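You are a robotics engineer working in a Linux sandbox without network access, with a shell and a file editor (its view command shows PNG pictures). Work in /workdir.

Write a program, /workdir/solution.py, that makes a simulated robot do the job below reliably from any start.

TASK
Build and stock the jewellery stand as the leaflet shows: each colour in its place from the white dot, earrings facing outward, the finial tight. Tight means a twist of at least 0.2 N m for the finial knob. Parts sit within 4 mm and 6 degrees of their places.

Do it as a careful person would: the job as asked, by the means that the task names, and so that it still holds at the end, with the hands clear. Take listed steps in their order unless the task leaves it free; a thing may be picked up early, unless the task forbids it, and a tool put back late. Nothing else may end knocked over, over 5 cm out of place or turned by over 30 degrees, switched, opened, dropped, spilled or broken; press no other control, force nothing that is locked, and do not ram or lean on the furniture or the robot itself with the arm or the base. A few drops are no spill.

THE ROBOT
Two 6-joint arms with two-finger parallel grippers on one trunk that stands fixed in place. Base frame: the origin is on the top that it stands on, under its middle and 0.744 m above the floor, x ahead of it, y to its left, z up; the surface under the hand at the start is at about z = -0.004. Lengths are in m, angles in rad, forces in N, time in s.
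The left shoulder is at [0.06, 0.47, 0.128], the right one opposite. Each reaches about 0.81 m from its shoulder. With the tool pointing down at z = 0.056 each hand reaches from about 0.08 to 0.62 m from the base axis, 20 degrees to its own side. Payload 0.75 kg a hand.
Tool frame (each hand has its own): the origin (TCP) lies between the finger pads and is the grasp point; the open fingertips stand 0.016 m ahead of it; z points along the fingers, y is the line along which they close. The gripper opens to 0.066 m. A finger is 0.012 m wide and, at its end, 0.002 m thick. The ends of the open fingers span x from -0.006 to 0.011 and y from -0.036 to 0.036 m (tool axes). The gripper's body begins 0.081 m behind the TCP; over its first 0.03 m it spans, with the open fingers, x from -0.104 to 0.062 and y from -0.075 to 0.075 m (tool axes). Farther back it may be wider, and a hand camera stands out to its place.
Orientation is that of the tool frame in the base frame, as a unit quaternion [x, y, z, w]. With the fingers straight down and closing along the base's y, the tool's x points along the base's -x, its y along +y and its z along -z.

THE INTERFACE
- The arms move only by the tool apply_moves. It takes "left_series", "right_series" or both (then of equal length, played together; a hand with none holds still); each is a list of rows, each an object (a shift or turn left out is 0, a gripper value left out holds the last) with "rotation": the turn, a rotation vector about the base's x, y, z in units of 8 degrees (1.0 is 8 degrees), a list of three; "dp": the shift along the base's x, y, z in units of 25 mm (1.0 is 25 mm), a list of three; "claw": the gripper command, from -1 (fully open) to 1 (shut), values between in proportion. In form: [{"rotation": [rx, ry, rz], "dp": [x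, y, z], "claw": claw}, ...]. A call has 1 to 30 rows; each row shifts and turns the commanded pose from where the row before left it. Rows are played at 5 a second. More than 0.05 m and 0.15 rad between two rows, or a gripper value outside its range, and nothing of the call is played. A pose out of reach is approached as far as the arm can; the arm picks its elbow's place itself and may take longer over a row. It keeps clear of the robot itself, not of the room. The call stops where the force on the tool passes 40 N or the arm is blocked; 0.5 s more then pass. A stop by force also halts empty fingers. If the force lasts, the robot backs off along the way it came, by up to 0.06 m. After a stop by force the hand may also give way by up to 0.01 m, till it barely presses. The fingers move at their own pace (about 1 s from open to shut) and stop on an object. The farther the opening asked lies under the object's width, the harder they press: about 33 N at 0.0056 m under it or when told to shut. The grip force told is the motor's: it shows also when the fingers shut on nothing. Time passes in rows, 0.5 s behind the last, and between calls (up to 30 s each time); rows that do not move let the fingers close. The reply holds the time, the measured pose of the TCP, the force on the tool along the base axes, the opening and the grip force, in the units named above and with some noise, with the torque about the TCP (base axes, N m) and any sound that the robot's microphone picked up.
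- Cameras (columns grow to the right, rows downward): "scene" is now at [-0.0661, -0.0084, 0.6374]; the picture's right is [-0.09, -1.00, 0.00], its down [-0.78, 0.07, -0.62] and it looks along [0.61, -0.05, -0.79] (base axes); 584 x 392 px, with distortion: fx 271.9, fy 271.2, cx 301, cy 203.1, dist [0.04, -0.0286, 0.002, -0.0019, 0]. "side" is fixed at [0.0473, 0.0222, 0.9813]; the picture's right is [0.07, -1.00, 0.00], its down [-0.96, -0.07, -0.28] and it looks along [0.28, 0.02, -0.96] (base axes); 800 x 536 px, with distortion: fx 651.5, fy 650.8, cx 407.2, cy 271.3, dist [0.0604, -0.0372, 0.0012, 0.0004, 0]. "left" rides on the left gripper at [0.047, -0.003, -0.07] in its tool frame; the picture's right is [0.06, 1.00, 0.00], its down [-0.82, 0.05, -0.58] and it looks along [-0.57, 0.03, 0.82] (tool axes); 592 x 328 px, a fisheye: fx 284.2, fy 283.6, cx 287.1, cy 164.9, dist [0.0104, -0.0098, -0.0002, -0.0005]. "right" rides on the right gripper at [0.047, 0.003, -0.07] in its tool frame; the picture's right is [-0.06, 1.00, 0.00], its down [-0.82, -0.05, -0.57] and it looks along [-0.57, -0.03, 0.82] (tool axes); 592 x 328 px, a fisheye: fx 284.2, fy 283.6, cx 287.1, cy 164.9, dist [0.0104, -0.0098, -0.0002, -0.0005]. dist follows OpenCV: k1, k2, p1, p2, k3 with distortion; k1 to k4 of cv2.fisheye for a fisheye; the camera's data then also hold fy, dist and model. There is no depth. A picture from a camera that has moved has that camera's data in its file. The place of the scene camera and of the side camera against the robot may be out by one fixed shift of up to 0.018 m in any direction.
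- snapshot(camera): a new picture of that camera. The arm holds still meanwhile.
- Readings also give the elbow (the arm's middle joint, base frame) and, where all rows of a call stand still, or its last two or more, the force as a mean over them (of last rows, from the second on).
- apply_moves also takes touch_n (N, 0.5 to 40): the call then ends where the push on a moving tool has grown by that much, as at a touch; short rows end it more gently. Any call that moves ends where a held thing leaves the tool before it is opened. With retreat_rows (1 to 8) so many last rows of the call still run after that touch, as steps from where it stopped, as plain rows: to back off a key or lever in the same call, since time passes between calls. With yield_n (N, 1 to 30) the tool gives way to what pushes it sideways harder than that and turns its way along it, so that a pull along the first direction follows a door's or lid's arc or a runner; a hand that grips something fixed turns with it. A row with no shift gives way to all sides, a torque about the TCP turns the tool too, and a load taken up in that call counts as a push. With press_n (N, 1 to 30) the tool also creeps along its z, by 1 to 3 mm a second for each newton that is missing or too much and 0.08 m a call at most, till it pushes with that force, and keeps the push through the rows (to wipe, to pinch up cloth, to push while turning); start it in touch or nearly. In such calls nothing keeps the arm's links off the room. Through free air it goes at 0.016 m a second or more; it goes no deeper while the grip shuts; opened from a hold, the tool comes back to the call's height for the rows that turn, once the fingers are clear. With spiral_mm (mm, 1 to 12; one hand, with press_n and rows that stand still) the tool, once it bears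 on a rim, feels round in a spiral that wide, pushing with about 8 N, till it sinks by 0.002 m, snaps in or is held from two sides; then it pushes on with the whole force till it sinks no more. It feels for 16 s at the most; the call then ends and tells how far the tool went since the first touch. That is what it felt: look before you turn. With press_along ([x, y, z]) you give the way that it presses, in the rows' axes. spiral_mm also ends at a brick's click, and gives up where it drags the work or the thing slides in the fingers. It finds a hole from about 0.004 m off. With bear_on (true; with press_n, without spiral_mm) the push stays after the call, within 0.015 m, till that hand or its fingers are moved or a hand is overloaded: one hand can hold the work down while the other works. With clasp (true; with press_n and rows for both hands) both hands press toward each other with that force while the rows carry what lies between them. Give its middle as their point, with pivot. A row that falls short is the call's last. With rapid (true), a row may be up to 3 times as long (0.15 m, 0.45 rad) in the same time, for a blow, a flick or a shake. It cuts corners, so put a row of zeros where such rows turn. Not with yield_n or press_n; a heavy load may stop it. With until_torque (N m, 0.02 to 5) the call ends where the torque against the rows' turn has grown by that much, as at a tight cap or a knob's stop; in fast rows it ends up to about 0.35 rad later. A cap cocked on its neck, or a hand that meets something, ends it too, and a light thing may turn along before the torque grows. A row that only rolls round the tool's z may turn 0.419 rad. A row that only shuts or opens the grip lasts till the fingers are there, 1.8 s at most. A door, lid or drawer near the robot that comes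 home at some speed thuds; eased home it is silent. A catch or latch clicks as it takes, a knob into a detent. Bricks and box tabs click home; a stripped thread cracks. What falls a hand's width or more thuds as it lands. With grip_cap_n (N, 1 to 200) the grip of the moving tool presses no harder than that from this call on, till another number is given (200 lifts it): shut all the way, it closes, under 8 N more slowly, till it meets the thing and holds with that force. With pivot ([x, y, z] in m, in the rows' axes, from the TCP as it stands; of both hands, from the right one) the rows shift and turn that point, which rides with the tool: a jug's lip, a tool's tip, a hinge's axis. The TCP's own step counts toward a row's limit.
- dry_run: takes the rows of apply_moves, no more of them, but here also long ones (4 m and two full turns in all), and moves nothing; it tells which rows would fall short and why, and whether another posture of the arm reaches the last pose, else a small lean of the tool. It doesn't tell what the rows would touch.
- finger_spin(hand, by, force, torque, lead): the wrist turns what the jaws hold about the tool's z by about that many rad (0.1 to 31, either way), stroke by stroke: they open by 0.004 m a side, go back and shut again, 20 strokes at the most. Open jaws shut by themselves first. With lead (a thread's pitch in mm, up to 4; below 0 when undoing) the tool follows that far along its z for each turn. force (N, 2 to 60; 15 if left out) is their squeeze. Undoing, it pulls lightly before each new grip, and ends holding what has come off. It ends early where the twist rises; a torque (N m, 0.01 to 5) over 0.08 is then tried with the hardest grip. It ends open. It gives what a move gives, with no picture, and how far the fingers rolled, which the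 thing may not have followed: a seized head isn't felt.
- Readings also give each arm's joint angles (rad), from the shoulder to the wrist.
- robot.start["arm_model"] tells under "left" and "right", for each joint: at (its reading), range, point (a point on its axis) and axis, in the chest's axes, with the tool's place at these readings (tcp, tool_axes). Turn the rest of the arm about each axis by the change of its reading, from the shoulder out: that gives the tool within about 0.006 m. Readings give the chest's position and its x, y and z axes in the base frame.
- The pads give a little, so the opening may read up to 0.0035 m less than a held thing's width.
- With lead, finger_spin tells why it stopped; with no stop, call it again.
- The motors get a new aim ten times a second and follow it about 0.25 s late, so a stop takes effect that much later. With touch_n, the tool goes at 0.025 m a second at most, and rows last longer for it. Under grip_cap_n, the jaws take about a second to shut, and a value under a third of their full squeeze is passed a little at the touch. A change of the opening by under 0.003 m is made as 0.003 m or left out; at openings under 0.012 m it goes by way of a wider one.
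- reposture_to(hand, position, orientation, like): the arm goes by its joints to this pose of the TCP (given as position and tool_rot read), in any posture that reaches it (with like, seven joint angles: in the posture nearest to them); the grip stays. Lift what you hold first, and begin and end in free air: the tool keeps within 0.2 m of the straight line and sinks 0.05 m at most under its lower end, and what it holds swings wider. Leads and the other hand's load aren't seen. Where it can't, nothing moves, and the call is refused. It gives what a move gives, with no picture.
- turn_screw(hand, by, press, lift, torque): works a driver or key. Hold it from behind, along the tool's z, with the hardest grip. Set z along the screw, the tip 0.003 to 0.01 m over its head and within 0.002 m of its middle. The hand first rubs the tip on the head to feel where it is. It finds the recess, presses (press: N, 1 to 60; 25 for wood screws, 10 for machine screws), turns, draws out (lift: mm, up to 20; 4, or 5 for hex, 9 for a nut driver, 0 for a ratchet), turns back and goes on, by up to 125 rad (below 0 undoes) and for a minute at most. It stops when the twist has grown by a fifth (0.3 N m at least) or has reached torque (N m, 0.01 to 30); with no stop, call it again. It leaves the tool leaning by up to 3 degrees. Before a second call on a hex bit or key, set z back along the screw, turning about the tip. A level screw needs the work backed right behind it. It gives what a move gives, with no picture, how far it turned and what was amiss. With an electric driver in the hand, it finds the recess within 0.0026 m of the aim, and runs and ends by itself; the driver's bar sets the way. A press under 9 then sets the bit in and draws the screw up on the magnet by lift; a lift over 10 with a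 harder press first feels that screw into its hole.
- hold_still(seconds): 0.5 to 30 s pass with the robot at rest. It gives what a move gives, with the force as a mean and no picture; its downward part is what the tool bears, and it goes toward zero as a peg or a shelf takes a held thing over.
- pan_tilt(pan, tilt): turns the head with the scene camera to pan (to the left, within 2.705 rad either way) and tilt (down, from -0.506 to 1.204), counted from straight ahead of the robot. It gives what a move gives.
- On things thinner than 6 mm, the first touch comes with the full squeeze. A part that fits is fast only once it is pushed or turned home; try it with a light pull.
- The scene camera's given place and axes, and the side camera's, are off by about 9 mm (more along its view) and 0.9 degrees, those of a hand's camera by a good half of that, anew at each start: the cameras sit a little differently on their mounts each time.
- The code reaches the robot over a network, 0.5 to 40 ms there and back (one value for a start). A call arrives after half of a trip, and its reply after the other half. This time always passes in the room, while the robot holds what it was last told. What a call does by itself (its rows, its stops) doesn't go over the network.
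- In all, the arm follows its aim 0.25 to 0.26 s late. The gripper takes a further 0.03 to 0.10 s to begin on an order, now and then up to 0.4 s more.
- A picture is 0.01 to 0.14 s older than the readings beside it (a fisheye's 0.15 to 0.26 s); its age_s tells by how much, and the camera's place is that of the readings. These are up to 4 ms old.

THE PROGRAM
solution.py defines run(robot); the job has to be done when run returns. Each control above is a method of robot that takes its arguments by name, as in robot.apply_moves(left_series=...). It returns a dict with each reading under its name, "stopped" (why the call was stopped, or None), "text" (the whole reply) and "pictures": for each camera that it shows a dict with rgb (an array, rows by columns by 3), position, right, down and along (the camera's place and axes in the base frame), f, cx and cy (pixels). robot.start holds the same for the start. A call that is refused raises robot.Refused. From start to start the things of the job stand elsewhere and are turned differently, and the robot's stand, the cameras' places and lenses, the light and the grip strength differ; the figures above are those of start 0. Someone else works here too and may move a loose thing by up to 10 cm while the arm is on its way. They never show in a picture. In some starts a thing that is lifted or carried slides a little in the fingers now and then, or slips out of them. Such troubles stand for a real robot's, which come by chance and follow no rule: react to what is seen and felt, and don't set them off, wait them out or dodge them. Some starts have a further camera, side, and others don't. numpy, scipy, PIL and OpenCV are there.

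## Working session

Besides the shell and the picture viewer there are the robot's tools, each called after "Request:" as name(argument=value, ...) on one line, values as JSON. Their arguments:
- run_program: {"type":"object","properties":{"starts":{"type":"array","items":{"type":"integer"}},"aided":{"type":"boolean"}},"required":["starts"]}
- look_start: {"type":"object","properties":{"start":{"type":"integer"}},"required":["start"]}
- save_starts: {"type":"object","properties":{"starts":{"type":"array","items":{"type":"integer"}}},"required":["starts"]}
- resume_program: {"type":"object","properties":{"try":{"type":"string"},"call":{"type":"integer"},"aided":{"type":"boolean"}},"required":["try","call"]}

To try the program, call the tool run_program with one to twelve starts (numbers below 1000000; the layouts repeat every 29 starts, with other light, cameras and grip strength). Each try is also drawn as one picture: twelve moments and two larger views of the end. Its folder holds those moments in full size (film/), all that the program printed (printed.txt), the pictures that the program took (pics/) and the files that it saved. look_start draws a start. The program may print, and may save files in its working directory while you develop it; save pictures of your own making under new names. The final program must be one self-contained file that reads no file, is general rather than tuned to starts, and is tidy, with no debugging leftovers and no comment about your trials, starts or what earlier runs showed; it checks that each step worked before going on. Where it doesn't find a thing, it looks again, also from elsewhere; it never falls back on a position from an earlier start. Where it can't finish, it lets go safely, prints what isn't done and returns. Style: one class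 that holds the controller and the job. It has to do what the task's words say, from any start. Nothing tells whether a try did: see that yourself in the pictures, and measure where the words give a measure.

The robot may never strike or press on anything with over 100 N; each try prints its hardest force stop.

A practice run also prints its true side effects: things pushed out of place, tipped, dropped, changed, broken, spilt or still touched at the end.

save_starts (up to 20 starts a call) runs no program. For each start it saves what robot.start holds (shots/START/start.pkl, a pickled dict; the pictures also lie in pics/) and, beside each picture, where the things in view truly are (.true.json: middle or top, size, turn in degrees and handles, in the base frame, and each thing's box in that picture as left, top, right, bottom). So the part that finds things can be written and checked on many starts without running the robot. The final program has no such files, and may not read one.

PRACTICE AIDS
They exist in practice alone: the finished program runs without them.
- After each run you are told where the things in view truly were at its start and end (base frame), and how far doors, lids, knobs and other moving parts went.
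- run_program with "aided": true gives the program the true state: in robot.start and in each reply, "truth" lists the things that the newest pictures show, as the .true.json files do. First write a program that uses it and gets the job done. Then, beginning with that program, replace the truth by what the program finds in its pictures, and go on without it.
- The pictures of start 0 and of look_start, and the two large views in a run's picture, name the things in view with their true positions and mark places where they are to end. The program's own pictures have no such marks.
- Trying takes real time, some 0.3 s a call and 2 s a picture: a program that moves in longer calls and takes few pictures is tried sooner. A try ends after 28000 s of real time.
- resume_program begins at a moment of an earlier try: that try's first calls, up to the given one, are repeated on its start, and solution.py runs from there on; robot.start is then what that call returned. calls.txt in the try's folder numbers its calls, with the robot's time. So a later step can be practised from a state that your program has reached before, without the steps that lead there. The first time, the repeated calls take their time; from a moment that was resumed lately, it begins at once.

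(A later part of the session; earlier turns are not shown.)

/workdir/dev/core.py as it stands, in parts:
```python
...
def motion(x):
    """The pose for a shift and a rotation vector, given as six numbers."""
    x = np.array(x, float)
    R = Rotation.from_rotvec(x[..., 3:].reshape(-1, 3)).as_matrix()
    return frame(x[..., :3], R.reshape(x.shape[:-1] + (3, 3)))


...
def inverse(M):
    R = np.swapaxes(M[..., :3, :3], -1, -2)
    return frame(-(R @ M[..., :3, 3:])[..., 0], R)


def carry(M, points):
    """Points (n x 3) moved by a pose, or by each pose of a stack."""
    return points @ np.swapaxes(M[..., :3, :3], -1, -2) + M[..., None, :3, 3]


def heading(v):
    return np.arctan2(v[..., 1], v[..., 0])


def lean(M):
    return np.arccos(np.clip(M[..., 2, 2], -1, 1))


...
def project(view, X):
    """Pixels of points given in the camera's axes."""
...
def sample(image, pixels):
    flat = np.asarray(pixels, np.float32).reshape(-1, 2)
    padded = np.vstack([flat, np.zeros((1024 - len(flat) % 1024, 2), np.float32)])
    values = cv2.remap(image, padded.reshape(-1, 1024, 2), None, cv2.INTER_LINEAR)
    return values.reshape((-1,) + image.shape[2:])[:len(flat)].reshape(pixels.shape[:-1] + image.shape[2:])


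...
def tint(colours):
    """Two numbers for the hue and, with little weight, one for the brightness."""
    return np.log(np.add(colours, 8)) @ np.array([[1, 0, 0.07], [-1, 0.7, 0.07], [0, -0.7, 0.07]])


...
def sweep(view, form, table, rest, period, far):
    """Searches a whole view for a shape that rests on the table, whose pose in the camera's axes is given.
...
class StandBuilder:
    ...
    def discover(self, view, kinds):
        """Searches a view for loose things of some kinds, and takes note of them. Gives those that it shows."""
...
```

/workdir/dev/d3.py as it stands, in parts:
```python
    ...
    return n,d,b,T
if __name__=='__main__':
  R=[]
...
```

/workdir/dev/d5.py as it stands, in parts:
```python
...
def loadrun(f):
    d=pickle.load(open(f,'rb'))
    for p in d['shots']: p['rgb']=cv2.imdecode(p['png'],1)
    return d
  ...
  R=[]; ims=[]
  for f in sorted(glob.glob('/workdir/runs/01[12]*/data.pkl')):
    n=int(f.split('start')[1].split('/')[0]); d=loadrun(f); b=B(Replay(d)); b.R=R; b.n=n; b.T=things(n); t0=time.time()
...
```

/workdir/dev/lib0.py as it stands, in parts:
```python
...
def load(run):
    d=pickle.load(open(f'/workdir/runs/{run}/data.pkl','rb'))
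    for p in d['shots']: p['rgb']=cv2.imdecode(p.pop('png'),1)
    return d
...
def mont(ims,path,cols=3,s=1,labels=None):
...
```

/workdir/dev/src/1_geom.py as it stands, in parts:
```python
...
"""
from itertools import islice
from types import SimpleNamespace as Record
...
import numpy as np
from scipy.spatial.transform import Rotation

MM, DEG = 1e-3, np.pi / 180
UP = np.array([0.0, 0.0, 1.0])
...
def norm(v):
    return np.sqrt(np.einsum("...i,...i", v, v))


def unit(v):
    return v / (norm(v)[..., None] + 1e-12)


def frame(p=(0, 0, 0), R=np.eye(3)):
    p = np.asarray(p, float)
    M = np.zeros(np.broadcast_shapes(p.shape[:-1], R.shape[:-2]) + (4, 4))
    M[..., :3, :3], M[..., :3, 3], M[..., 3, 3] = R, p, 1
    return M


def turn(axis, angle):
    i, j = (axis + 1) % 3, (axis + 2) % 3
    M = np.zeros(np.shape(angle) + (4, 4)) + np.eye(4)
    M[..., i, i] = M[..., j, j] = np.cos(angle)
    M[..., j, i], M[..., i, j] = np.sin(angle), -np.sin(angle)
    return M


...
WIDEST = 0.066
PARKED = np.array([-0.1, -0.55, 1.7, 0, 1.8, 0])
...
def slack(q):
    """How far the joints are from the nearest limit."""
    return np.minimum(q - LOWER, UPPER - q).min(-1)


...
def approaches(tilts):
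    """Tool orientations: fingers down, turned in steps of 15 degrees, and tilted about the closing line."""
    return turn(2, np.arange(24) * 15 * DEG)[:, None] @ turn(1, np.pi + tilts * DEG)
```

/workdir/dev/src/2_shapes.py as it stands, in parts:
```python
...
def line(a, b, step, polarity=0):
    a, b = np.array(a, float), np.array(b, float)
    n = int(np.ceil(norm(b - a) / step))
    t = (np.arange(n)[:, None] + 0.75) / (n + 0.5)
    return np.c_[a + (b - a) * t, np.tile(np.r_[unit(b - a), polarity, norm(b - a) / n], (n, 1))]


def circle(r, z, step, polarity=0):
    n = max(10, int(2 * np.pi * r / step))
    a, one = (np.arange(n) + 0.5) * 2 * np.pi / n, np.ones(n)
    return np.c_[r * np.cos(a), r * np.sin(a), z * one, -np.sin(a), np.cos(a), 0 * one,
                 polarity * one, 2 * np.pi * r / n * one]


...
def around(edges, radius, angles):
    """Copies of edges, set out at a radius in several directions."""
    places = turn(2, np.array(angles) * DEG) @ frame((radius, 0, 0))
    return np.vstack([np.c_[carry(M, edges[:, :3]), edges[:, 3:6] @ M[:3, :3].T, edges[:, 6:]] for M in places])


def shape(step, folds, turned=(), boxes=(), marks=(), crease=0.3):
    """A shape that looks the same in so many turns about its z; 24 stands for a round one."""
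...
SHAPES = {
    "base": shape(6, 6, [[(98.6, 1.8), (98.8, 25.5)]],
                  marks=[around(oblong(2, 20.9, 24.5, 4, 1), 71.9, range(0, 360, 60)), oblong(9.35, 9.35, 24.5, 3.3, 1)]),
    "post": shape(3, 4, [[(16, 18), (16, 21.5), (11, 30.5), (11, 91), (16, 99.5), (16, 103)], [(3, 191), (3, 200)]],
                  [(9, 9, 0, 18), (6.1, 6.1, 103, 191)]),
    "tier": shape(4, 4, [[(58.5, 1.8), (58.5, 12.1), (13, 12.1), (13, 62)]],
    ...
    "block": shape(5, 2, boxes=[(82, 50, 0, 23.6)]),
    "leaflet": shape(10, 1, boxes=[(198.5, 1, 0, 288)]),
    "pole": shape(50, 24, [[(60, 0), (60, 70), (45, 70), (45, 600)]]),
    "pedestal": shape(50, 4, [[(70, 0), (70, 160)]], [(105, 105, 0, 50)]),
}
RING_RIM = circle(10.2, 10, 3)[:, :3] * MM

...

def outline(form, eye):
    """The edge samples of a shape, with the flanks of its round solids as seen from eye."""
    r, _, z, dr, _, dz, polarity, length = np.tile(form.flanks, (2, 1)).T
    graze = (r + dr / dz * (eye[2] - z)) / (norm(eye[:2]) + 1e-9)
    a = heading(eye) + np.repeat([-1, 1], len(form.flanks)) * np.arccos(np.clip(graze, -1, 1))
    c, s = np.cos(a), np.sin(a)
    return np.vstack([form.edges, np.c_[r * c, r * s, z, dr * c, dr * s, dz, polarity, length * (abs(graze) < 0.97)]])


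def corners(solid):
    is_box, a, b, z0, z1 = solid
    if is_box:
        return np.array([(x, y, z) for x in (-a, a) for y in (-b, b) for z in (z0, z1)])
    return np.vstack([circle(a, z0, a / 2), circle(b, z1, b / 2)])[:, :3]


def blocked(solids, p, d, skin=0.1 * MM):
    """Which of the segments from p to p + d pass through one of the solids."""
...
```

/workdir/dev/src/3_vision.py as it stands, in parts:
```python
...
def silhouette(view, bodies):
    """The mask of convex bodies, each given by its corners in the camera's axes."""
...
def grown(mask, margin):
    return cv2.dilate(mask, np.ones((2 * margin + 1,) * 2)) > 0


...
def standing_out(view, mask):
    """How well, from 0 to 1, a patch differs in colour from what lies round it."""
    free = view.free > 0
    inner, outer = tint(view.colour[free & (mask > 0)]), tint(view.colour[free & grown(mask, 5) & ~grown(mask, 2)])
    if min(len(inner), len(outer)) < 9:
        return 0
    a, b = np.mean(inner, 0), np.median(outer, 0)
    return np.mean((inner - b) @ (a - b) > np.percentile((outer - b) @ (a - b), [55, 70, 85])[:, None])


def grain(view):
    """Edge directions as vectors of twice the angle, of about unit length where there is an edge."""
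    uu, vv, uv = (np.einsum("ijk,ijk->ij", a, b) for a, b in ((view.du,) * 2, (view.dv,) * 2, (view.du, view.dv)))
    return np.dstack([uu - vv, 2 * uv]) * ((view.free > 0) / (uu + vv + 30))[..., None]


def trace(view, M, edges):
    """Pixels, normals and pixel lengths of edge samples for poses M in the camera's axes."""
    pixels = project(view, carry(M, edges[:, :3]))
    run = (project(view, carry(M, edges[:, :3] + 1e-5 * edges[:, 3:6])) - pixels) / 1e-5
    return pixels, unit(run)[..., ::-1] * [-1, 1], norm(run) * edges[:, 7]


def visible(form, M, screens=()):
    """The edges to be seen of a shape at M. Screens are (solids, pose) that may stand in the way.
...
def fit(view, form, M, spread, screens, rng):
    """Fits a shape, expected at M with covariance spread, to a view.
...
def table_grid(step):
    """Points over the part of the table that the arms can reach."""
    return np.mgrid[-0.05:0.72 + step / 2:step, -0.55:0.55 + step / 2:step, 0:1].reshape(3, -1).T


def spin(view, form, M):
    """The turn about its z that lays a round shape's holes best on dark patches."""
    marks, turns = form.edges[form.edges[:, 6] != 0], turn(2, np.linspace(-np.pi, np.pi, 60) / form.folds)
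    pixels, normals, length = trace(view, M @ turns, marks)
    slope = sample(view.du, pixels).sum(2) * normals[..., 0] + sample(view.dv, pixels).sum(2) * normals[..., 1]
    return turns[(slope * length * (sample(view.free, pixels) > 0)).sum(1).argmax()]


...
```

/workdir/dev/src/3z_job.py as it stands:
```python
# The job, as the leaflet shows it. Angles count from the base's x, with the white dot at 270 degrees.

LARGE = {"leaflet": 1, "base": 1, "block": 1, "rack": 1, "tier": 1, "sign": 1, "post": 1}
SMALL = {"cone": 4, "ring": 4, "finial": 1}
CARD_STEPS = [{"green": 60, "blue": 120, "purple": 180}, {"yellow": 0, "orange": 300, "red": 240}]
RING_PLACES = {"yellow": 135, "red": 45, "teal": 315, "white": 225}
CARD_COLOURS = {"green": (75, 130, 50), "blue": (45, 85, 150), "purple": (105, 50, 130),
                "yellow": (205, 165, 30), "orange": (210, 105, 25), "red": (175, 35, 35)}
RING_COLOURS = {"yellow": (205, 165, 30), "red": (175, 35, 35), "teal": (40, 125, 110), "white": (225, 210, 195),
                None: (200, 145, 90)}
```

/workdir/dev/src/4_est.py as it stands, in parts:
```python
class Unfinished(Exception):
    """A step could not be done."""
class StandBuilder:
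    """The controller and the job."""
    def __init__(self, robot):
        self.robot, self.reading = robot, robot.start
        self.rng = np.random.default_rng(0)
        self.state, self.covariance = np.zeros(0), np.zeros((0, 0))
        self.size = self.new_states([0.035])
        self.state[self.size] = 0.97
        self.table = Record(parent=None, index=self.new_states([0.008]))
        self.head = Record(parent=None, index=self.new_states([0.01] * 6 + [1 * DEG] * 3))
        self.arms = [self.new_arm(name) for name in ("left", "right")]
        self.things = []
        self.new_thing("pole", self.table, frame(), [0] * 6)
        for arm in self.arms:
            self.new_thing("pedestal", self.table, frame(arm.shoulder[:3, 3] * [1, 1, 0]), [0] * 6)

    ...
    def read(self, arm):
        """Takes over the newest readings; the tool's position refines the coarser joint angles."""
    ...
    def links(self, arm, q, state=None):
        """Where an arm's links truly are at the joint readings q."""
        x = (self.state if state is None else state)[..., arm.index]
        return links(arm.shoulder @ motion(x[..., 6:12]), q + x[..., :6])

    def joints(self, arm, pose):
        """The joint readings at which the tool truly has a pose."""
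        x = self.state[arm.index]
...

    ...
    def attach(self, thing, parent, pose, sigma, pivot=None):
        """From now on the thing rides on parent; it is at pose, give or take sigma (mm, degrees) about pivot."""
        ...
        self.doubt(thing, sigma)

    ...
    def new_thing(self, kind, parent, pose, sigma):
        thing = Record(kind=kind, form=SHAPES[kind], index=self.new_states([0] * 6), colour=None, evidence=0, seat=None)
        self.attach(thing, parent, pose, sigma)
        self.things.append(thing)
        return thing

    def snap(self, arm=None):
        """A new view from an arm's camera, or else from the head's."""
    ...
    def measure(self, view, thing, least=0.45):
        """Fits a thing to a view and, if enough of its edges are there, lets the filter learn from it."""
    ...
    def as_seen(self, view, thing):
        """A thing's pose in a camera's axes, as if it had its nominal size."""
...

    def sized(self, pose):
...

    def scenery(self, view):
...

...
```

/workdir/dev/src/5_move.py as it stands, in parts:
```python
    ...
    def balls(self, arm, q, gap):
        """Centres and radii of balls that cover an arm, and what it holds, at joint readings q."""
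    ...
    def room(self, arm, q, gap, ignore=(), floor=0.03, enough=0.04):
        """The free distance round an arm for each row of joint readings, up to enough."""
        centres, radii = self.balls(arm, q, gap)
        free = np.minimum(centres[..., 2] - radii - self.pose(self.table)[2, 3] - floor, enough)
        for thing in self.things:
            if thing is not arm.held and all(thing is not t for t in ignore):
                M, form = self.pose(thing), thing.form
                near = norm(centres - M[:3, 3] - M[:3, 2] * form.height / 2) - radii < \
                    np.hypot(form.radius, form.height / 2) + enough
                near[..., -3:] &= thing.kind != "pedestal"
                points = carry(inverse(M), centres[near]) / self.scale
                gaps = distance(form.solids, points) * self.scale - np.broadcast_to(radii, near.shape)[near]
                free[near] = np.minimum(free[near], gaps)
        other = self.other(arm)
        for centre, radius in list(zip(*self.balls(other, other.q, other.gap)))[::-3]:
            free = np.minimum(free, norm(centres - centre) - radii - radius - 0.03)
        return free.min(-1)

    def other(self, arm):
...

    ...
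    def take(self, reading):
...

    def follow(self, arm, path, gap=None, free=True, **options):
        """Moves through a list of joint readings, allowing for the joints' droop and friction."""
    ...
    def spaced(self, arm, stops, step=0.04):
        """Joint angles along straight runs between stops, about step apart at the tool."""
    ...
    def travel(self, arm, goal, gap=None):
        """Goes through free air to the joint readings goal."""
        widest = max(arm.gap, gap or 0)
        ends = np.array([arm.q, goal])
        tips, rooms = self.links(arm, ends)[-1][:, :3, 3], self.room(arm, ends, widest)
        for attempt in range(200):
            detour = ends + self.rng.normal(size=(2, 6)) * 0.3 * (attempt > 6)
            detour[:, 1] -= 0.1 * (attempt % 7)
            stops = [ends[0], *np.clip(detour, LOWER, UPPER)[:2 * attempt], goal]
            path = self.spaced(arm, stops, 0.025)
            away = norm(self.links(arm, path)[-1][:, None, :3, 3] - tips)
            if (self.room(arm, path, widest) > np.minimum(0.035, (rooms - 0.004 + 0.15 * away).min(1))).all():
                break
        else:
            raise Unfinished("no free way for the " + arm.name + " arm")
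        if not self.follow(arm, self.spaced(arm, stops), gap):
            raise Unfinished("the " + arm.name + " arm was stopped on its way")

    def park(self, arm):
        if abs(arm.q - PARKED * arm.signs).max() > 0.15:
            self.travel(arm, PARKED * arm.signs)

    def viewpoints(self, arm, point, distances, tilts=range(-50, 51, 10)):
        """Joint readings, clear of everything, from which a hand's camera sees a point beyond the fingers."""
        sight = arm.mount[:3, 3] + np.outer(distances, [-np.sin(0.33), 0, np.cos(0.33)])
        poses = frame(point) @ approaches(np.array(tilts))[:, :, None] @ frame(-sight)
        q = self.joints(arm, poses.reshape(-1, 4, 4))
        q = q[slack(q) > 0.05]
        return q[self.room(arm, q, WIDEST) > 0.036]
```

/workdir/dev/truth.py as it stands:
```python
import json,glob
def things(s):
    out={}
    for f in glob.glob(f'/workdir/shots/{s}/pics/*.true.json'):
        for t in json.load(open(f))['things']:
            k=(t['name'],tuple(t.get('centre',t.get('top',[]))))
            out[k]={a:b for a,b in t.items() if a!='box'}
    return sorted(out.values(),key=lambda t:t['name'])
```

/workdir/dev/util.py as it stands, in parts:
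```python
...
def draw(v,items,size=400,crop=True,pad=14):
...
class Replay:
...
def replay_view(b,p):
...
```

View /tmp/v/b.png

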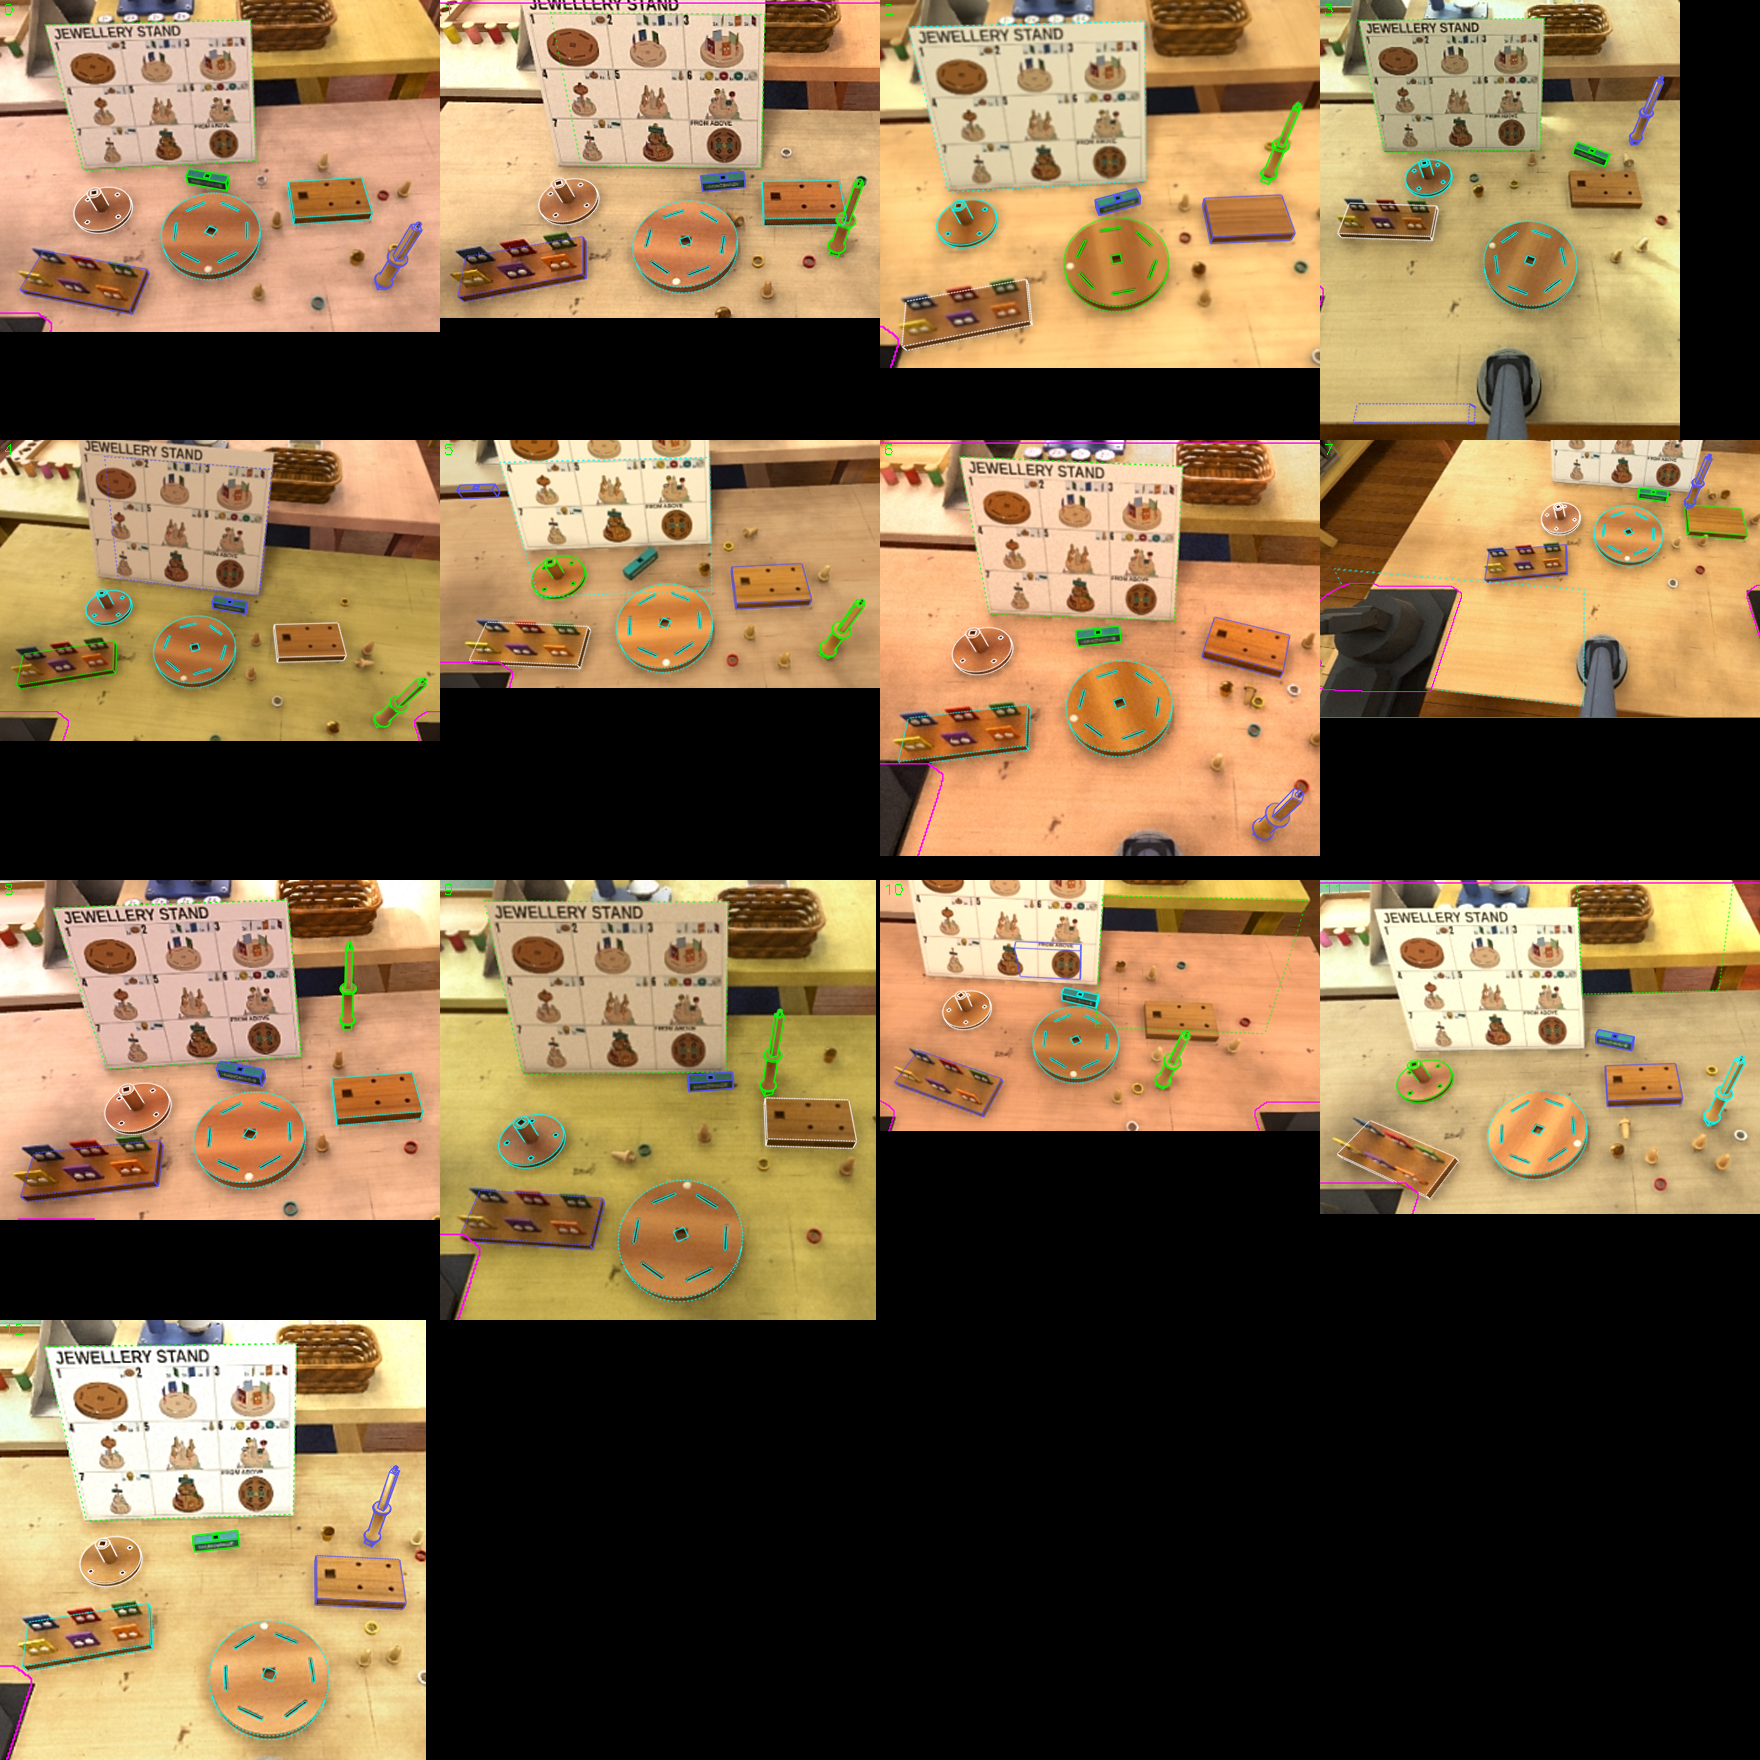

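View /tmp/v/a.png

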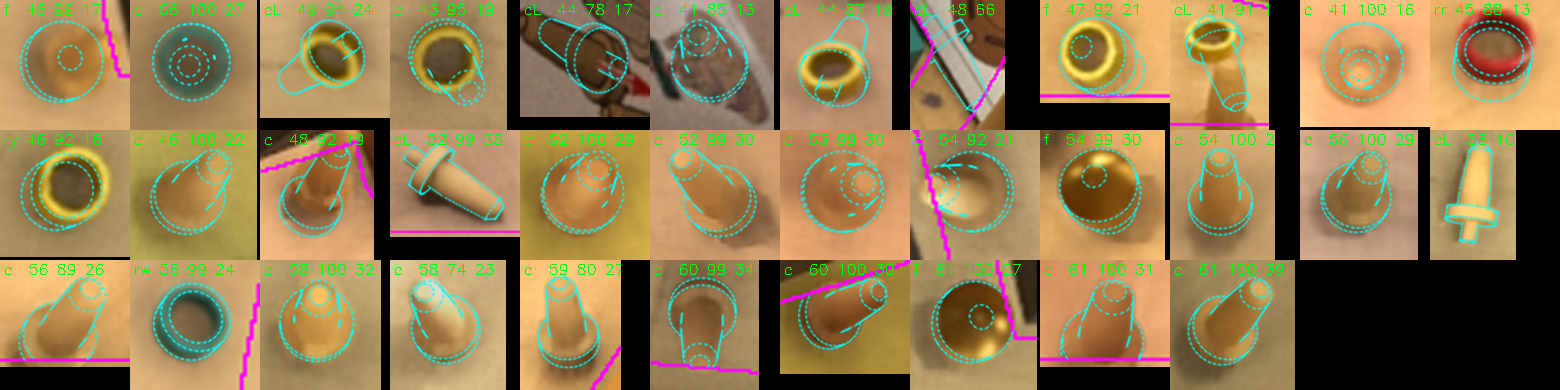

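```bash
cd /workdir/dev; python - <<'E'
from util import *
R=pickle.load(open('/tmp/R.pkl','rb'))
print([(r['k'],r['rim'].astype(int).tolist()) for r in R if r['k'][0]=='r'])
E
```

```text
[('rw', [219, 208, 194]), ('rr', [143, 49, 41]), ('rr', [165, 63, 45]), ('rw', [92, 127, 106]), ('rw', [234, 206, 188]), ('rr', [191, 59, 54]), ('rr', [163, 57, 47]), ('rw', [69, 108, 85]), ('rw', [216, 208, 195]), ('rw', [240, 233, 219]), ('rr', [124, 46, 26]), ('rw', [86, 117, 108]), ('ry', [234, 183, 61]), ('rr', [189, 48, 36]), ('rw', [244, 230, 203]), ('rw', [235, 210, 182]), ('ry', [232, 177, 56]), ('rr', [189, 51, 44]), ('ry', [200, 154, 47]), ('rw', [243, 237, 199]), ('rr', [187, 49, 45]), ('rw', [223, 205, 168]), ('rr', [145, 37, 35]), ('rr', [181, 66, 54]), ('ry', [204, 163, 51]), ('ry', [219, 181, 62]), ('rw', [217, 214, 193]), ('ry', [147, 109, 26]), ('rw', [231, 214, 194]), ('rr', [222, 79, 51]), ('rr', [196, 60, 40]), ('rw', [83, 132, 115]), ('rw', [242, 224, 203])]
```

```bash
cd /workdir/dev; cat > d6.py <<'E'
from d5 import *
ims=[]
for f in sorted(glob.glob('/workdir/runs/01[12]*/data.pkl')):
    n=int(f.split('start')[1].split('/')[0]); d=loadrun(f); b=StandBuilder(Replay(d))
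    v=replay_view(b,d['shots'][0]); S=b.discover(v,{k:1 for k in LARGE if k!='leaflet'})
    for p in d['shots'][3:16]:
        v=replay_view(b,p)
        if p['tag']=='cal': b.measure(v,b.all('base')[0])
        if p['tag']=='survey':
            for t in S: b.measure(v,t,.55)
    p=d['shots'][0]; v0=replay_view(b,p); T=b.as_seen(v0,b.table)
    L=tint(v0.colour); w=L[...,0]+L[...,1]/.7; tab=np.median(w[200:300,200:400]); pap=np.percentile(w[:160][L[:160,:,2]>.21*4.9],8)
    m=((w<pap+.12)&(L[...,2]>.21*4.7)).astype(np.uint8)*255; m=cv2.morphologyEx(m,cv2.MORPH_CLOSE,np.ones((5,5)))
    c=max(cv2.findContours(m,0,2)[0],key=cv2.contourArea); m[:]=0; cv2.fillPoly(m,[c],255)
    v=replay_view(b,dict(p,rgb=np.dstack([m]*3))); F=[]; form=SHAPES['leaflet']
    for pose,spread in islice(sweep(v,form,T,*RESTS['leaflet'][0],2),10):
        r=inverse(T@pose)[:3,3]*.06; spread[:3,:3]+=np.outer(r,r); spread[3,3]+=(2*DEG)**2
        x=fit(v,form,T@pose,spread,(),b.rng); x.pose=pose@motion(x.twist); x.spread=spread; F.append(x)
    x=max(F,key=lambda x:x.share*x.length); e=inverse(T)[:3,3]; k=e[2]/(e[2]-x.pose[2,3])
    print(n,'%.2f scale %.3f size %.3f'%(x.share,b.scale,k*b.scale),(e+(x.pose[:3,3]-e)*k)*b.scale,'lean %.1f yaw %.0f'%(lean(x.pose)/DEG,heading(x.pose[:,0])/DEG))
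    g=np.mgrid[-210:210,0:1,298:-10:-1].reshape(3,420,308).transpose(2,1,0)*MM
    ims.append(sample(p['rgb'],project(v0,carry(T@x.pose,g))))
mont(ims[:11]+[np.mean(ims,0).astype(np.uint8)],'/tmp/v/a.png',4,.8); A=np.mean(ims,0).mean(2)
from scipy.signal import find_peaks
print(find_peaks(-np.percentile(A[50:290],85,axis=0),prominence=8)[0]-210,298-find_peaks(-np.percentile(A[:,20:400],85,axis=1),prominence=8)[0])
E
OPENBLAS_NUM_THREADS=1 python d6.py
```

```text
0 0.23 scale 0.983 size 0.990 [0.53 0.2  0.  ] lean 30.3 yaw -88
10 0.67 scale 0.968 size 1.137 [0.56 0.19 0.  ] lean 28.3 yaw -92
13 0.64 scale 0.935 size 1.023 [0.51 0.16 0.  ] lean 27.2 yaw -86
16 0.14 scale 0.960 size 0.965 [0.73 0.11 0.  ] lean 30.0 yaw -121
19 0.60 scale 0.931 size 1.156 [0.55 0.18 0.  ] lean 27.9 yaw -98
20 0.77 scale 0.951 size 1.087 [0.48 0.2  0.  ] lean 28.6 yaw -87
23 0.56 scale 0.951 size 0.985 [0.51 0.16 0.  ] lean 27.2 yaw -90
24 0.41 scale 0.982 size 1.047 [ 0.61 -0.1  -0.  ] lean 29.5 yaw -98
27 0.24 scale 0.998 size 1.016 [0.26 0.52 0.  ] lean 30.0 yaw -83
28 0.22 scale 0.994 size 0.990 [0.34 0.58 0.  ] lean 30.0 yaw -90
3 0.32 scale 0.967 size 1.093 [0.5  0.16 0.  ] lean 29.3 yaw -94
5 0.61 scale 0.999 size 1.017 [0.54 0.25 0.  ] lean 27.5 yaw -86
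9 0.51 scale 0.930 size 1.053 [0.52 0.15 0.  ] lean 27.3 yaw -88
[-129  -66   -7   64  125  142  191] [271 243 173  89]
```

View /tmp/v/a.png

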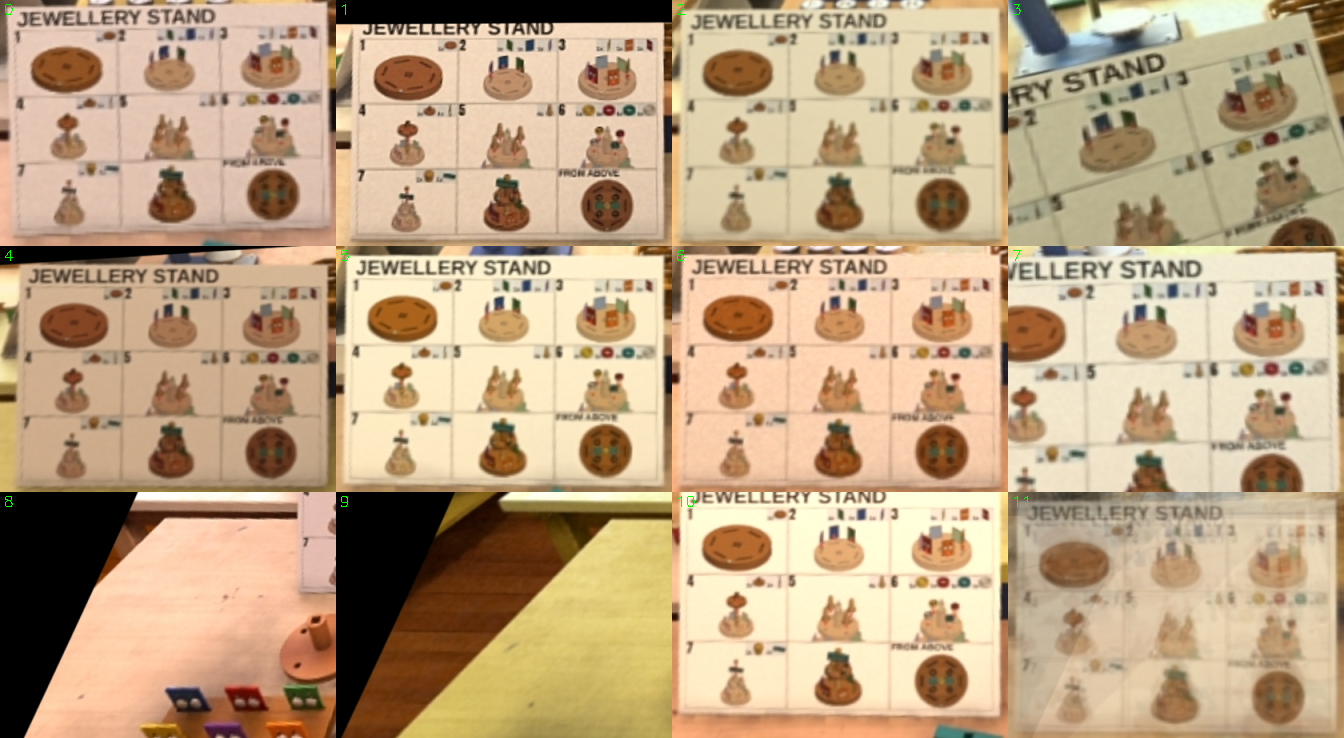

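```bash
cd /workdir/dev; python - <<'E'
t=open('src/2_shapes.py').read()
t=t.replace('''    "leaflet": shape(10, 1, boxes=[(198.5, 1, 0, 288)]),\n''','')
a=t.index("RING_RIM ="); b=t.index("def outline(")
t=t[:a]+'''RING_RIM, RING_HOLE = (circle(r, 10, 3)[:, :3] * MM for r in (10.2, 8.9))
DOT = around(circle(3, 26.5, 2), 88.9, [270])[:, :3] * MM
RACK_SLOTS = frame(np.array([(x, y, 5) for x in (-72.4, 0, 72.4) for y in (-24, 24)]) * MM)
CARD_HEAD = line((-14, 0, 53), (14, 0, 53), 3)[:, :3] * MM
EARRINGS = np.array([(x, -3, z) for x in (-11, -8, 8, 11) for z in (26, 29, 32)]) * MM


def leaflet(size):
    grid = [line((x, -1, 8), (x, -1, 256 * size), 15) for x in (-65 * size, 65 * size)]
    grid += [line((-192 * size, -1, z * size), (192 * size, -1, z * size), 15) for z in (89, 173, 256)]
    board = shape(15, 1, boxes=[(199 * size, 1, 0, 290 * size)], marks=grid, crease=0.8)
    return board, turn(2, -90 * DEG) @ turn(0, -27 * DEG), 60 * DEG


def tipped(kind, axis, angle, period):
    M = turn(axis, angle * DEG) @ frame(-UP * SHAPES[kind].height / 2)
    return SHAPES[kind], frame(-UP * carry(M, SHAPES[kind].edges[:, :3])[:, 2].min()) @ M, period * DEG


# The ways in which each kind may rest on the table: its shape, its pose, and the range of turns to search.
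RESTS = {kind: [(form, frame(), 2 * np.pi / form.folds)] for kind, form in SHAPES.items()}
RESTS["leaflet"] = [leaflet(1.055 ** k) for k in range(5)]
RESTS["block"] += [tipped("block", axis, 90, 180) for axis in (0, 1)]
RESTS["cone"] += [tipped("cone", 1, 102.5, 360)]


'''+t[b:]
open('src/2_shapes.py','w').write(t)
t=open('src/3_vision.py').read()
a=t.index("    a, b = np.mean(inner, 0)"); b=t.index("def grain(")
t=t[:a]+'''    inner, outer = (norm(pixels - np.median(outer, 0)) for pixels in (inner, outer))
    limit = 0.45 * np.percentile(inner, 70)
    return np.mean(inner > limit) * np.mean(outer < limit) ** 2


'''+t[b:]
t=t.replace("np.mgrid[-0.05:0.72 + step / 2:step, -0.55:0.55 + step / 2:step, 0:1]","np.mgrid[step / 2 - 0.05:0.7 + step / 2:step, step / 2 - 0.58:0.55 + step / 2:step, 0:1]")
open('src/3_vision.py','w').write(t)
t=open('src/3z_job.py').read()
a=t.index("RING_COLOURS")
t=t[:a]+'''RING_COLOURS = {"yellow": (215, 175, 65), "red": (180, 60, 45), "teal": (85, 120, 103), "white": (230, 215, 195)}
'''
open('src/3z_job.py','w').write(t)
t=open('src/5_move.py').read()
a=t.index("    def viewpoints(")
t=t[:a]+'''    def viewpoints(self, arm, point, distances):
        """Joint readings, clear of everything, from which a hand's camera sees a point beyond the fingers."""
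        sight = arm.mount[:3, 3] + np.outer(distances, [-np.sin(0.33), 0, np.cos(0.33)])
        poses = frame(point) @ approaches(np.arange(-60, 61, 10))[:, :, None] @ frame(-sight)
        q = self.joints(arm, poses.reshape(-1, 4, 4))
        q = q[slack(q) > 0.1]
        return q[self.room(arm, q, WIDEST) > 0.036]

    def look_at(self, point, distance, arms=None, whim=0.0):
        """Takes a hand's camera to a slanting view of a point. With whim it picks the place more freely."""
        options = []
        for arm in arms or self.arms:
            q = self.viewpoints(arm, point, distance * np.array([1, 1.2, 1.5]))
            rays = (self.links(arm, q)[-1] @ arm.mount)[:, :3, 3] - point
            cost = 4 * abs(np.arccos(unit(rays)[:, 2]) - 0.65) + 3 * norm(rays) / distance + 0.3 * norm(q - arm.q)
            cost += 0.1 / slack(q) + whim * self.rng.random(len(q)) + 3 * self.hidden(point + 0.12 * rays, rays)
            options += [(c, arm, joints) for c, joints in zip(cost, q)]
        if not options:
            raise Unfinished("no view of the place at %.2f, %.2f" % tuple(point[:2]))
        _, arm, q = min(options, key=lambda option: option[0])
        self.travel(arm, q, WIDEST)
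        return self.snap(arm)

    def hidden(self, points, rays):
        """Which of the rays from these points are blocked by some thing."""
        result = np.zeros(len(rays), bool)
        for thing in self.things:
            M = inverse(self.pose(thing)) / self.scale
            result |= blocked(thing.form.solids, carry(M, points), rays @ M[:3, :3].T)
        return result
'''
t=t.replace('''        widest = max(arm.gap, gap or 0)
''','''        if self.active not in (None, arm):
            self.park()
        self.active, widest = arm, max(arm.gap, gap or 0)
''')
t=t.replace('''    def park(self, arm):
        if abs(arm.q - PARKED * arm.signs).max() > 0.15:
            self.travel(arm, PARKED * arm.signs)
''','''    def park(self):
        """One arm works at a time; the other waits beside the table."""
        if self.active:
            self.travel(self.active, PARKED * self.active.signs)
        self.active = None
''')
t=t.replace('''        other = self.other(arm)
        for centre, radius in list(zip(*self.balls(other, other.q, other.gap)))[::-3]:
''','''        other = self.other(arm)
        for centre, radius in list(zip(*self.balls(other, PARKED * other.signs, WIDEST)))[::-3]:
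''')
open('src/5_move.py','w').write(t)
t=open('src/4_est.py').read()
t=t.replace("self.things = []","self.things, self.active = [], None\n        self.cells = table_grid(0.01)\n        self.suspicion = np.zeros(len(self.cells))")
open('src/4_est.py','w').write(t)
E
cat > src/6_find.py <<'E'
    # Finding the parts.

    def every(self, kind):
        return [thing for thing in self.things if thing.kind == kind]

    def the(self, kind):
        return max(self.every(kind), key=lambda thing: thing.evidence)

    def loose(self, kinds):
        return [thing for thing in self.things if thing.kind in kinds and thing.parent is self.table]

    def middle(self, thing):
        return carry(self.pose(thing), [UP * thing.form.height / 2 * self.scale])[0]

    def colours(self, view, M, points):
        """The tints at those points of a shape at M that the fingers leave free."""
        pixels = project(view, carry(M, points))
        return tint(sample(view.colour, pixels))[sample(view.free, pixels) == 255]

    def candidates(self, view, kind):
        """The places at which a view seems to show a kind of thing on the table."""
        table = self.as_seen(view, self.table)
        eye = inverse(table)[:3, 3]
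        for form, rest, period in RESTS[kind]:
            for pose, spread in islice(sweep(view, form, table, rest, period, NEAR if kind in SMALL else 2), 12):
                found = fit(view, form, table @ pose, spread, (), self.rng)
                if kind in ("base", "tier"):
                    pose = pose @ motion(found.twist)
                    pose = pose @ spin(view, form, table @ pose)
                    found = fit(view, form, table @ pose, spread / 9, (), self.rng)
                pose = pose @ motion(found.twist)
                M, ray = table @ pose, eye - pose[:3, 3]
                if found.share < 0.45 or found.length < 0.75 * trace(view, M, visible(form, M))[2].sum() \
                        or kind in SMALL and unit(ray)[2] > 0.96:
                    continue
                found.mask = body = silhouette(view, [carry(M, corners(solid)) for solid in form.solids])
                found.kind, found.form, found.colour = kind, form, None
                if kind == "ring":
                    rim = np.median(self.colours(view, M, RING_RIM), 0)
                    found.colour = min(RING_COLOURS, key=lambda name: norm(rim - tint(RING_COLOURS[name])))
                    body = body & ~silhouette(view, [carry(M, RING_HOLE)])
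                found.pose = frame(ray * (rest - pose)[2, 3] / ray[2]) @ pose
                found.so = standing_out(view, body)
                quality = found.share * (0.3 + 0.7 * found.so)
                found.evidence = (quality - 0.2) * np.sqrt(found.mask.sum())
                if quality > 0.3:
                    yield found

    def discover(self, view, kinds):
        """Searches a view for loose things of some kinds, and takes note of them. Gives those that it shows."""
        others = [t for t in self.scenery(view) if t.kind not in kinds or t.parent is not self.table]
        taken = silhouette(view, [carry(self.as_seen(view, t), corners(s)) for t in others for s in t.form.solids])
        shown = []
        for found in sorted((f for kind in kinds for f in self.candidates(view, kind)), key=lambda f: -f.evidence):
            if taken[found.mask > 0].mean() < 0.4 and sum(t.kind == found.kind for t in shown) < kinds[found.kind]:
                taken |= found.mask
                shown.append(self.note(view, found))
        view.taken = taken
        return shown

    def note(self, view, found):
        """Enters a find, unless the thing there is better known already."""
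        pose = self.pose(self.table) @ self.sized(found.pose)
        middle = carry(pose, [UP * found.form.height / 2])[0]
        if found.kind in SMALL:
            same = [thing for thing in self.loose(SMALL) if norm((self.middle(thing) - middle)[:2]) < 0.022]
        else:
            same = self.loose([found.kind])
        thing = same[0] if same else self.new_thing(found.kind, self.table, pose, [0] * 6)
        if found.evidence > thing.evidence:
            twins = pose @ turn(2, np.arange(found.form.folds) * 2 * np.pi / found.form.folds)
            thing.kind, thing.form, thing.colour, thing.evidence = found.kind, found.form, found.colour, found.evidence
            aside = 3 if view.fisheye else 15
            if lean(pose) < 0.1:
                yaw = heading(twins[(twins[:, :, 0] @ self.pose(thing)[:, 0]).argmax(), :, 0])
                self.attach(thing, self.table, frame(pose[:3, 3]) @ turn(2, yaw), [aside, aside, 0.1, 0.1, 0.1, 3])
            else:
                self.attach(thing, self.table, pose, [aside, aside, 0.5, 1, 1, 4])
        if thing.kind != "leaflet":
            self.measure(view, thing)
        return thing

    def overview(self, kinds):
        """Finds large things with the head's camera, and the spots where small ones may be."""
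        self.park()
        for pan, tilt in ((0, 0.92), (0.4, 0.8), (-0.4, 0.8), (0.6, 1.15), (-0.6, 1.15)):
            self.take(self.robot.pan_tilt(pan=pan, tilt=tilt))
            view = self.snap()
            for thing in self.loose(kinds):
                thing.evidence = 0
            shown = [thing.kind for thing in self.discover(view, {kind: 1 for kind in kinds})]
            if pan == 0:
                hues = tint(view.colour) * [1, 1, 2]
                spots = norm(cv2.GaussianBlur(hues, (0, 0), 2) - cv2.GaussianBlur(hues, (0, 0), 6))
                spots[grown(view.taken, 5)] = 0.015
                self.suspicion = sample(spots, project(view, carry(self.as_seen(view, self.table), self.cells + UP * 0.01)))
                self.suspicion = np.clip(self.suspicion, 0.005, 0.05) / (1 + (norm(self.cells - [0.3, 0, 0]) / 0.4) ** 4)
            kinds = [kind for kind in kinds if kind not in shown]
            if not kinds:
                return
        if set(kinds) - {"block", "leaflet"}:
            raise Unfinished("not found: " + ", ".join(kinds))

    def survey(self, point, arms=None, whim=0.0):
        """Looks for small things round a point from close by. Gives those that are seen."""
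        cells = carry(self.pose(self.table), (self.cells + UP * 0.01) * self.scale)
        self.suspicion[norm((cells - point)[:, :2]) < 0.03] *= 0.2
        view = self.look_at(point, 0.19, arms, whim)
        rays = self.eye(view)[:3, 3] - cells
        inside = sample(cv2.erode(view.free, np.ones((35, 35))), project(view, carry(inverse(self.eye(view)), cells)))
        self.suspicion[(inside > 0) & (norm(rays) < NEAR - 0.04) & (unit(rays)[:, 2] < 0.94)] *= 0.2
        return self.discover(view, SMALL)

    def missing(self):
        colours = {ring.colour for ring in self.every("ring")}
        return [colour + " ring" for colour in RING_COLOURS if colour not in colours] + \
            [kind for kind in ("cone", "finial") if len(self.every(kind)) < SMALL[kind]]

    def search(self):
        """Looks at the likeliest spots until all small parts are known."""
        for _ in range(45):
            if not self.missing():
                return
            with suppress(Unfinished):
                self.survey(self.cells[self.suspicion.argmax()] * self.scale + UP * 0.01, whim=0.5)
        raise Unfinished("not found: " + ", ".join(self.missing()))

    def calibrate(self, arm):
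        """Learns an arm's errors by looking at the base in very different postures."""
        base, weights, views = self.the("base"), np.array([2, 1.5, 1.5, 1, 1, 0.6]), []
        for roll in (0.8, -0.8, 1.6, -1.6):
            self.snap(arm)
            if arm.mount is not None:
                break
            self.travel(arm, (PARKED + [0.4, 0.3, 0, 0, -0.3, roll]) * arm.signs, WIDEST)
        else:
            raise Unfinished("the " + arm.name + " camera does not show the fingers")
        q = self.viewpoints(arm, self.middle(base), [0.24, 0.3, 0.36])
        q = q[abs(q[:, 5]) < 2.3]
        stops = [q[norm((q - np.median(q, 0)) * weights).argmin()]]
        while len(stops) < 8:
            stops.append(q[norm((q[:, None] - stops) * weights).min(1).argmax()])
        while stops:
            self.travel(arm, stops.pop(0), WIDEST)
            view = self.snap(arm)
            if self.measure(view, base, 0.55).good:
                views.append(view)
            stops.sort(key=lambda stop: norm((stop - arm.q) * weights))
        if len(views) < 5:
            raise Unfinished("the base is not where it was seen")
        self.find_dot(views)

    def find_dot(self, views):
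        """Turns the base's axes so that the white dot lies where the leaflet has it."""
        base, turns = self.the("base"), turn(2, np.arange(6) * 60 * DEG)
        tints = [np.vstack([self.colours(view, self.as_seen(view, base) @ M, DOT) for view in views]) for M in turns]
        base.offset = base.offset @ turns[np.argmin([np.median(t @ [1, 1, -1]) if len(t) else 9 for t in tints])]

    def read_rack(self):
        """Finds the cards in the rack, their colours, and the side that their earrings hang on."""
        rack, flip, views = self.the("rack"), turn(2, np.pi), []
        cards = [self.new_thing("card", rack, self.pose(rack) @ slot, [0.7, 0.4, 0.3, 2, 1, 1])
                 for slot in self.sized(RACK_SLOTS)]
        heads, votes = [[] for _ in cards], np.zeros(len(cards))
        for attempt in range(10):
            view = self.look_at(self.middle(rack) + UP * 0.03, 0.24, whim=1 + attempt)
            if not self.measure(view, rack).good:
                raise Unfinished("the rack is not where it was seen")
            for k, card in enumerate(cards):
                if self.measure(view, card).good:
                    M = self.as_seen(view, card)
                    facing, head = unit(M[:3, 3]) @ M[:3, 1], self.colours(view, M, CARD_HEAD)
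                    lower = self.colours(view, M if facing > 0 else M @ flip, EARRINGS)
                    if len(head) and len(lower) and abs(facing) > 0.25:
                        heads[k].append(np.median(head, 0))
                        votes[k] += facing if np.mean(norm(lower[:, :2] - 0.1) < 0.22) > 0.3 else -facing
                        self.dbg.append((k, facing, np.mean(norm(lower[:, :2] - 0.1) < 0.22), heads[k][-1]))
            if abs(votes).min() > 0.6:
                break
        else:
            raise Unfinished("the cards cannot be made out")
        misfit = norm(np.array([np.median(head, 0) for head in heads])[:, None] - tint(list(CARD_COLOURS.values())))
        for card, vote, index in zip(cards, votes, linear_sum_assignment(misfit ** 2)[1]):
            card.colour, card.offset = list(CARD_COLOURS)[index], card.offset if vote > 0 else card.offset @ flip

    def prepare(self):
        for arm in self.arms:
            self.follow(arm, self.spaced(arm, [arm.q, arm.q - [0, 0.25, 0, 0, 0, 0], PARKED * arm.signs]), WIDEST)
        self.overview(list(LARGE))
        for arm in self.arms:
            self.calibrate(arm)
        self.overview([kind for kind in LARGE if kind != "base"])
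        self.search()
        self.read_rack()
E
sed -i 's/^from itertools import/from contextlib import suppress\nfrom itertools import/; s/^from scipy.spatial/from scipy.optimize import linear_sum_assignment\nfrom scipy.spatial/' src/1_geom.py
sed -i 's/^SMALL = \(.*\)$/SMALL = \1\nNEAR = 0.33/' src/3z_job.py
sed -i 's/form=SHAPES\[kind\], index=self.new_states(\[0\] \* 6), colour/form=RESTS[kind][0][0], index=self.new_states([0] * 6), colour/' src/4_est.py
./build.sh
cat > d5.py <<'E'
from util import *
from truth import things
import glob,time,sys
def loadrun(f):
    d=pickle.load(open(f,'rb'))
    for p in d['shots']: p['rgb']=cv2.imdecode(p['png'],1)
    return d
class B(StandBuilder):
    def note(s,v,f): print('%s %d %d;'%(f.kind[:2],f.share*100,f.so*100),end=' '); return super().note(v,f)
if __name__=='__main__':
  ims=[]
  for f in sorted(glob.glob('/workdir/runs/01[12]*/data.pkl')):
    n=int(f.split('start')[1].split('/')[0]); d=loadrun(f); b=B(Replay(d)); t0=time.time()
    v=replay_view(b,d['shots'][0]); S=b.discover(v,LARGE); print(n,'%.1f'%(time.time()-t0))
    ims.append(draw(v,[(b.as_seen(v,t),visible(t.form,b.as_seen(v,t))) for t in S],400,False))
  mont(ims,'/tmp/v/b.png',4)
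E
OPENBLAS_NUM_THREADS=1 python d5.py
```

```text
ra 92 83; ba 78 91; bl 90 89; ti 85 92; si 90 62; po 64 82; 0 5.1
ba 81 90; ti 87 94; le 73 25; ra 87 53; bl 84 71; si 92 71; po 58 57; 10 5.8
ba 75 93; bl 89 90; ra 70 78; le 66 35; ti 70 87; si 72 57; po 67 42; 13 5.3
ba 81 98; bl 86 87; ra 78 73; ti 79 78; si 90 68; po 64 26; 16 5.2
ba 74 99; bl 83 91; ra 83 60; ti 78 94; si 88 66; po 54 84; 19 5.5
ba 80 98; bl 88 91; ra 75 82; ti 84 93; le 71 22; po 64 81; si 85 64; 20 5.2
ba 80 98; bl 91 91; ti 81 91; ra 65 56; si 93 66; po 59 64; 23 5.5
ba 75 90; bl 87 85; ra 74 73; ti 74 90; si 88 76; 24 5.0
ba 81 98; bl 91 91; ra 80 57; ti 84 73; si 86 66; po 72 22; 27 5.3
ba 75 99; ra 82 87; bl 85 86; ti 76 93; si 84 38; po 60 56; 28 5.3
le 72 53; ba 77 82; bl 85 88; ra 75 86; ti 78 93; si 83 68; po 56 45; 3 5.4
ba 80 98; bl 88 94; ra 61 80; le 67 24; ti 56 94; po 72 86; si 80 66; 5 5.3
ba 73 89; bl 81 90; ra 65 80; le 69 25; ti 77 85; si 78 66; po 58 44; 9 5.3
```

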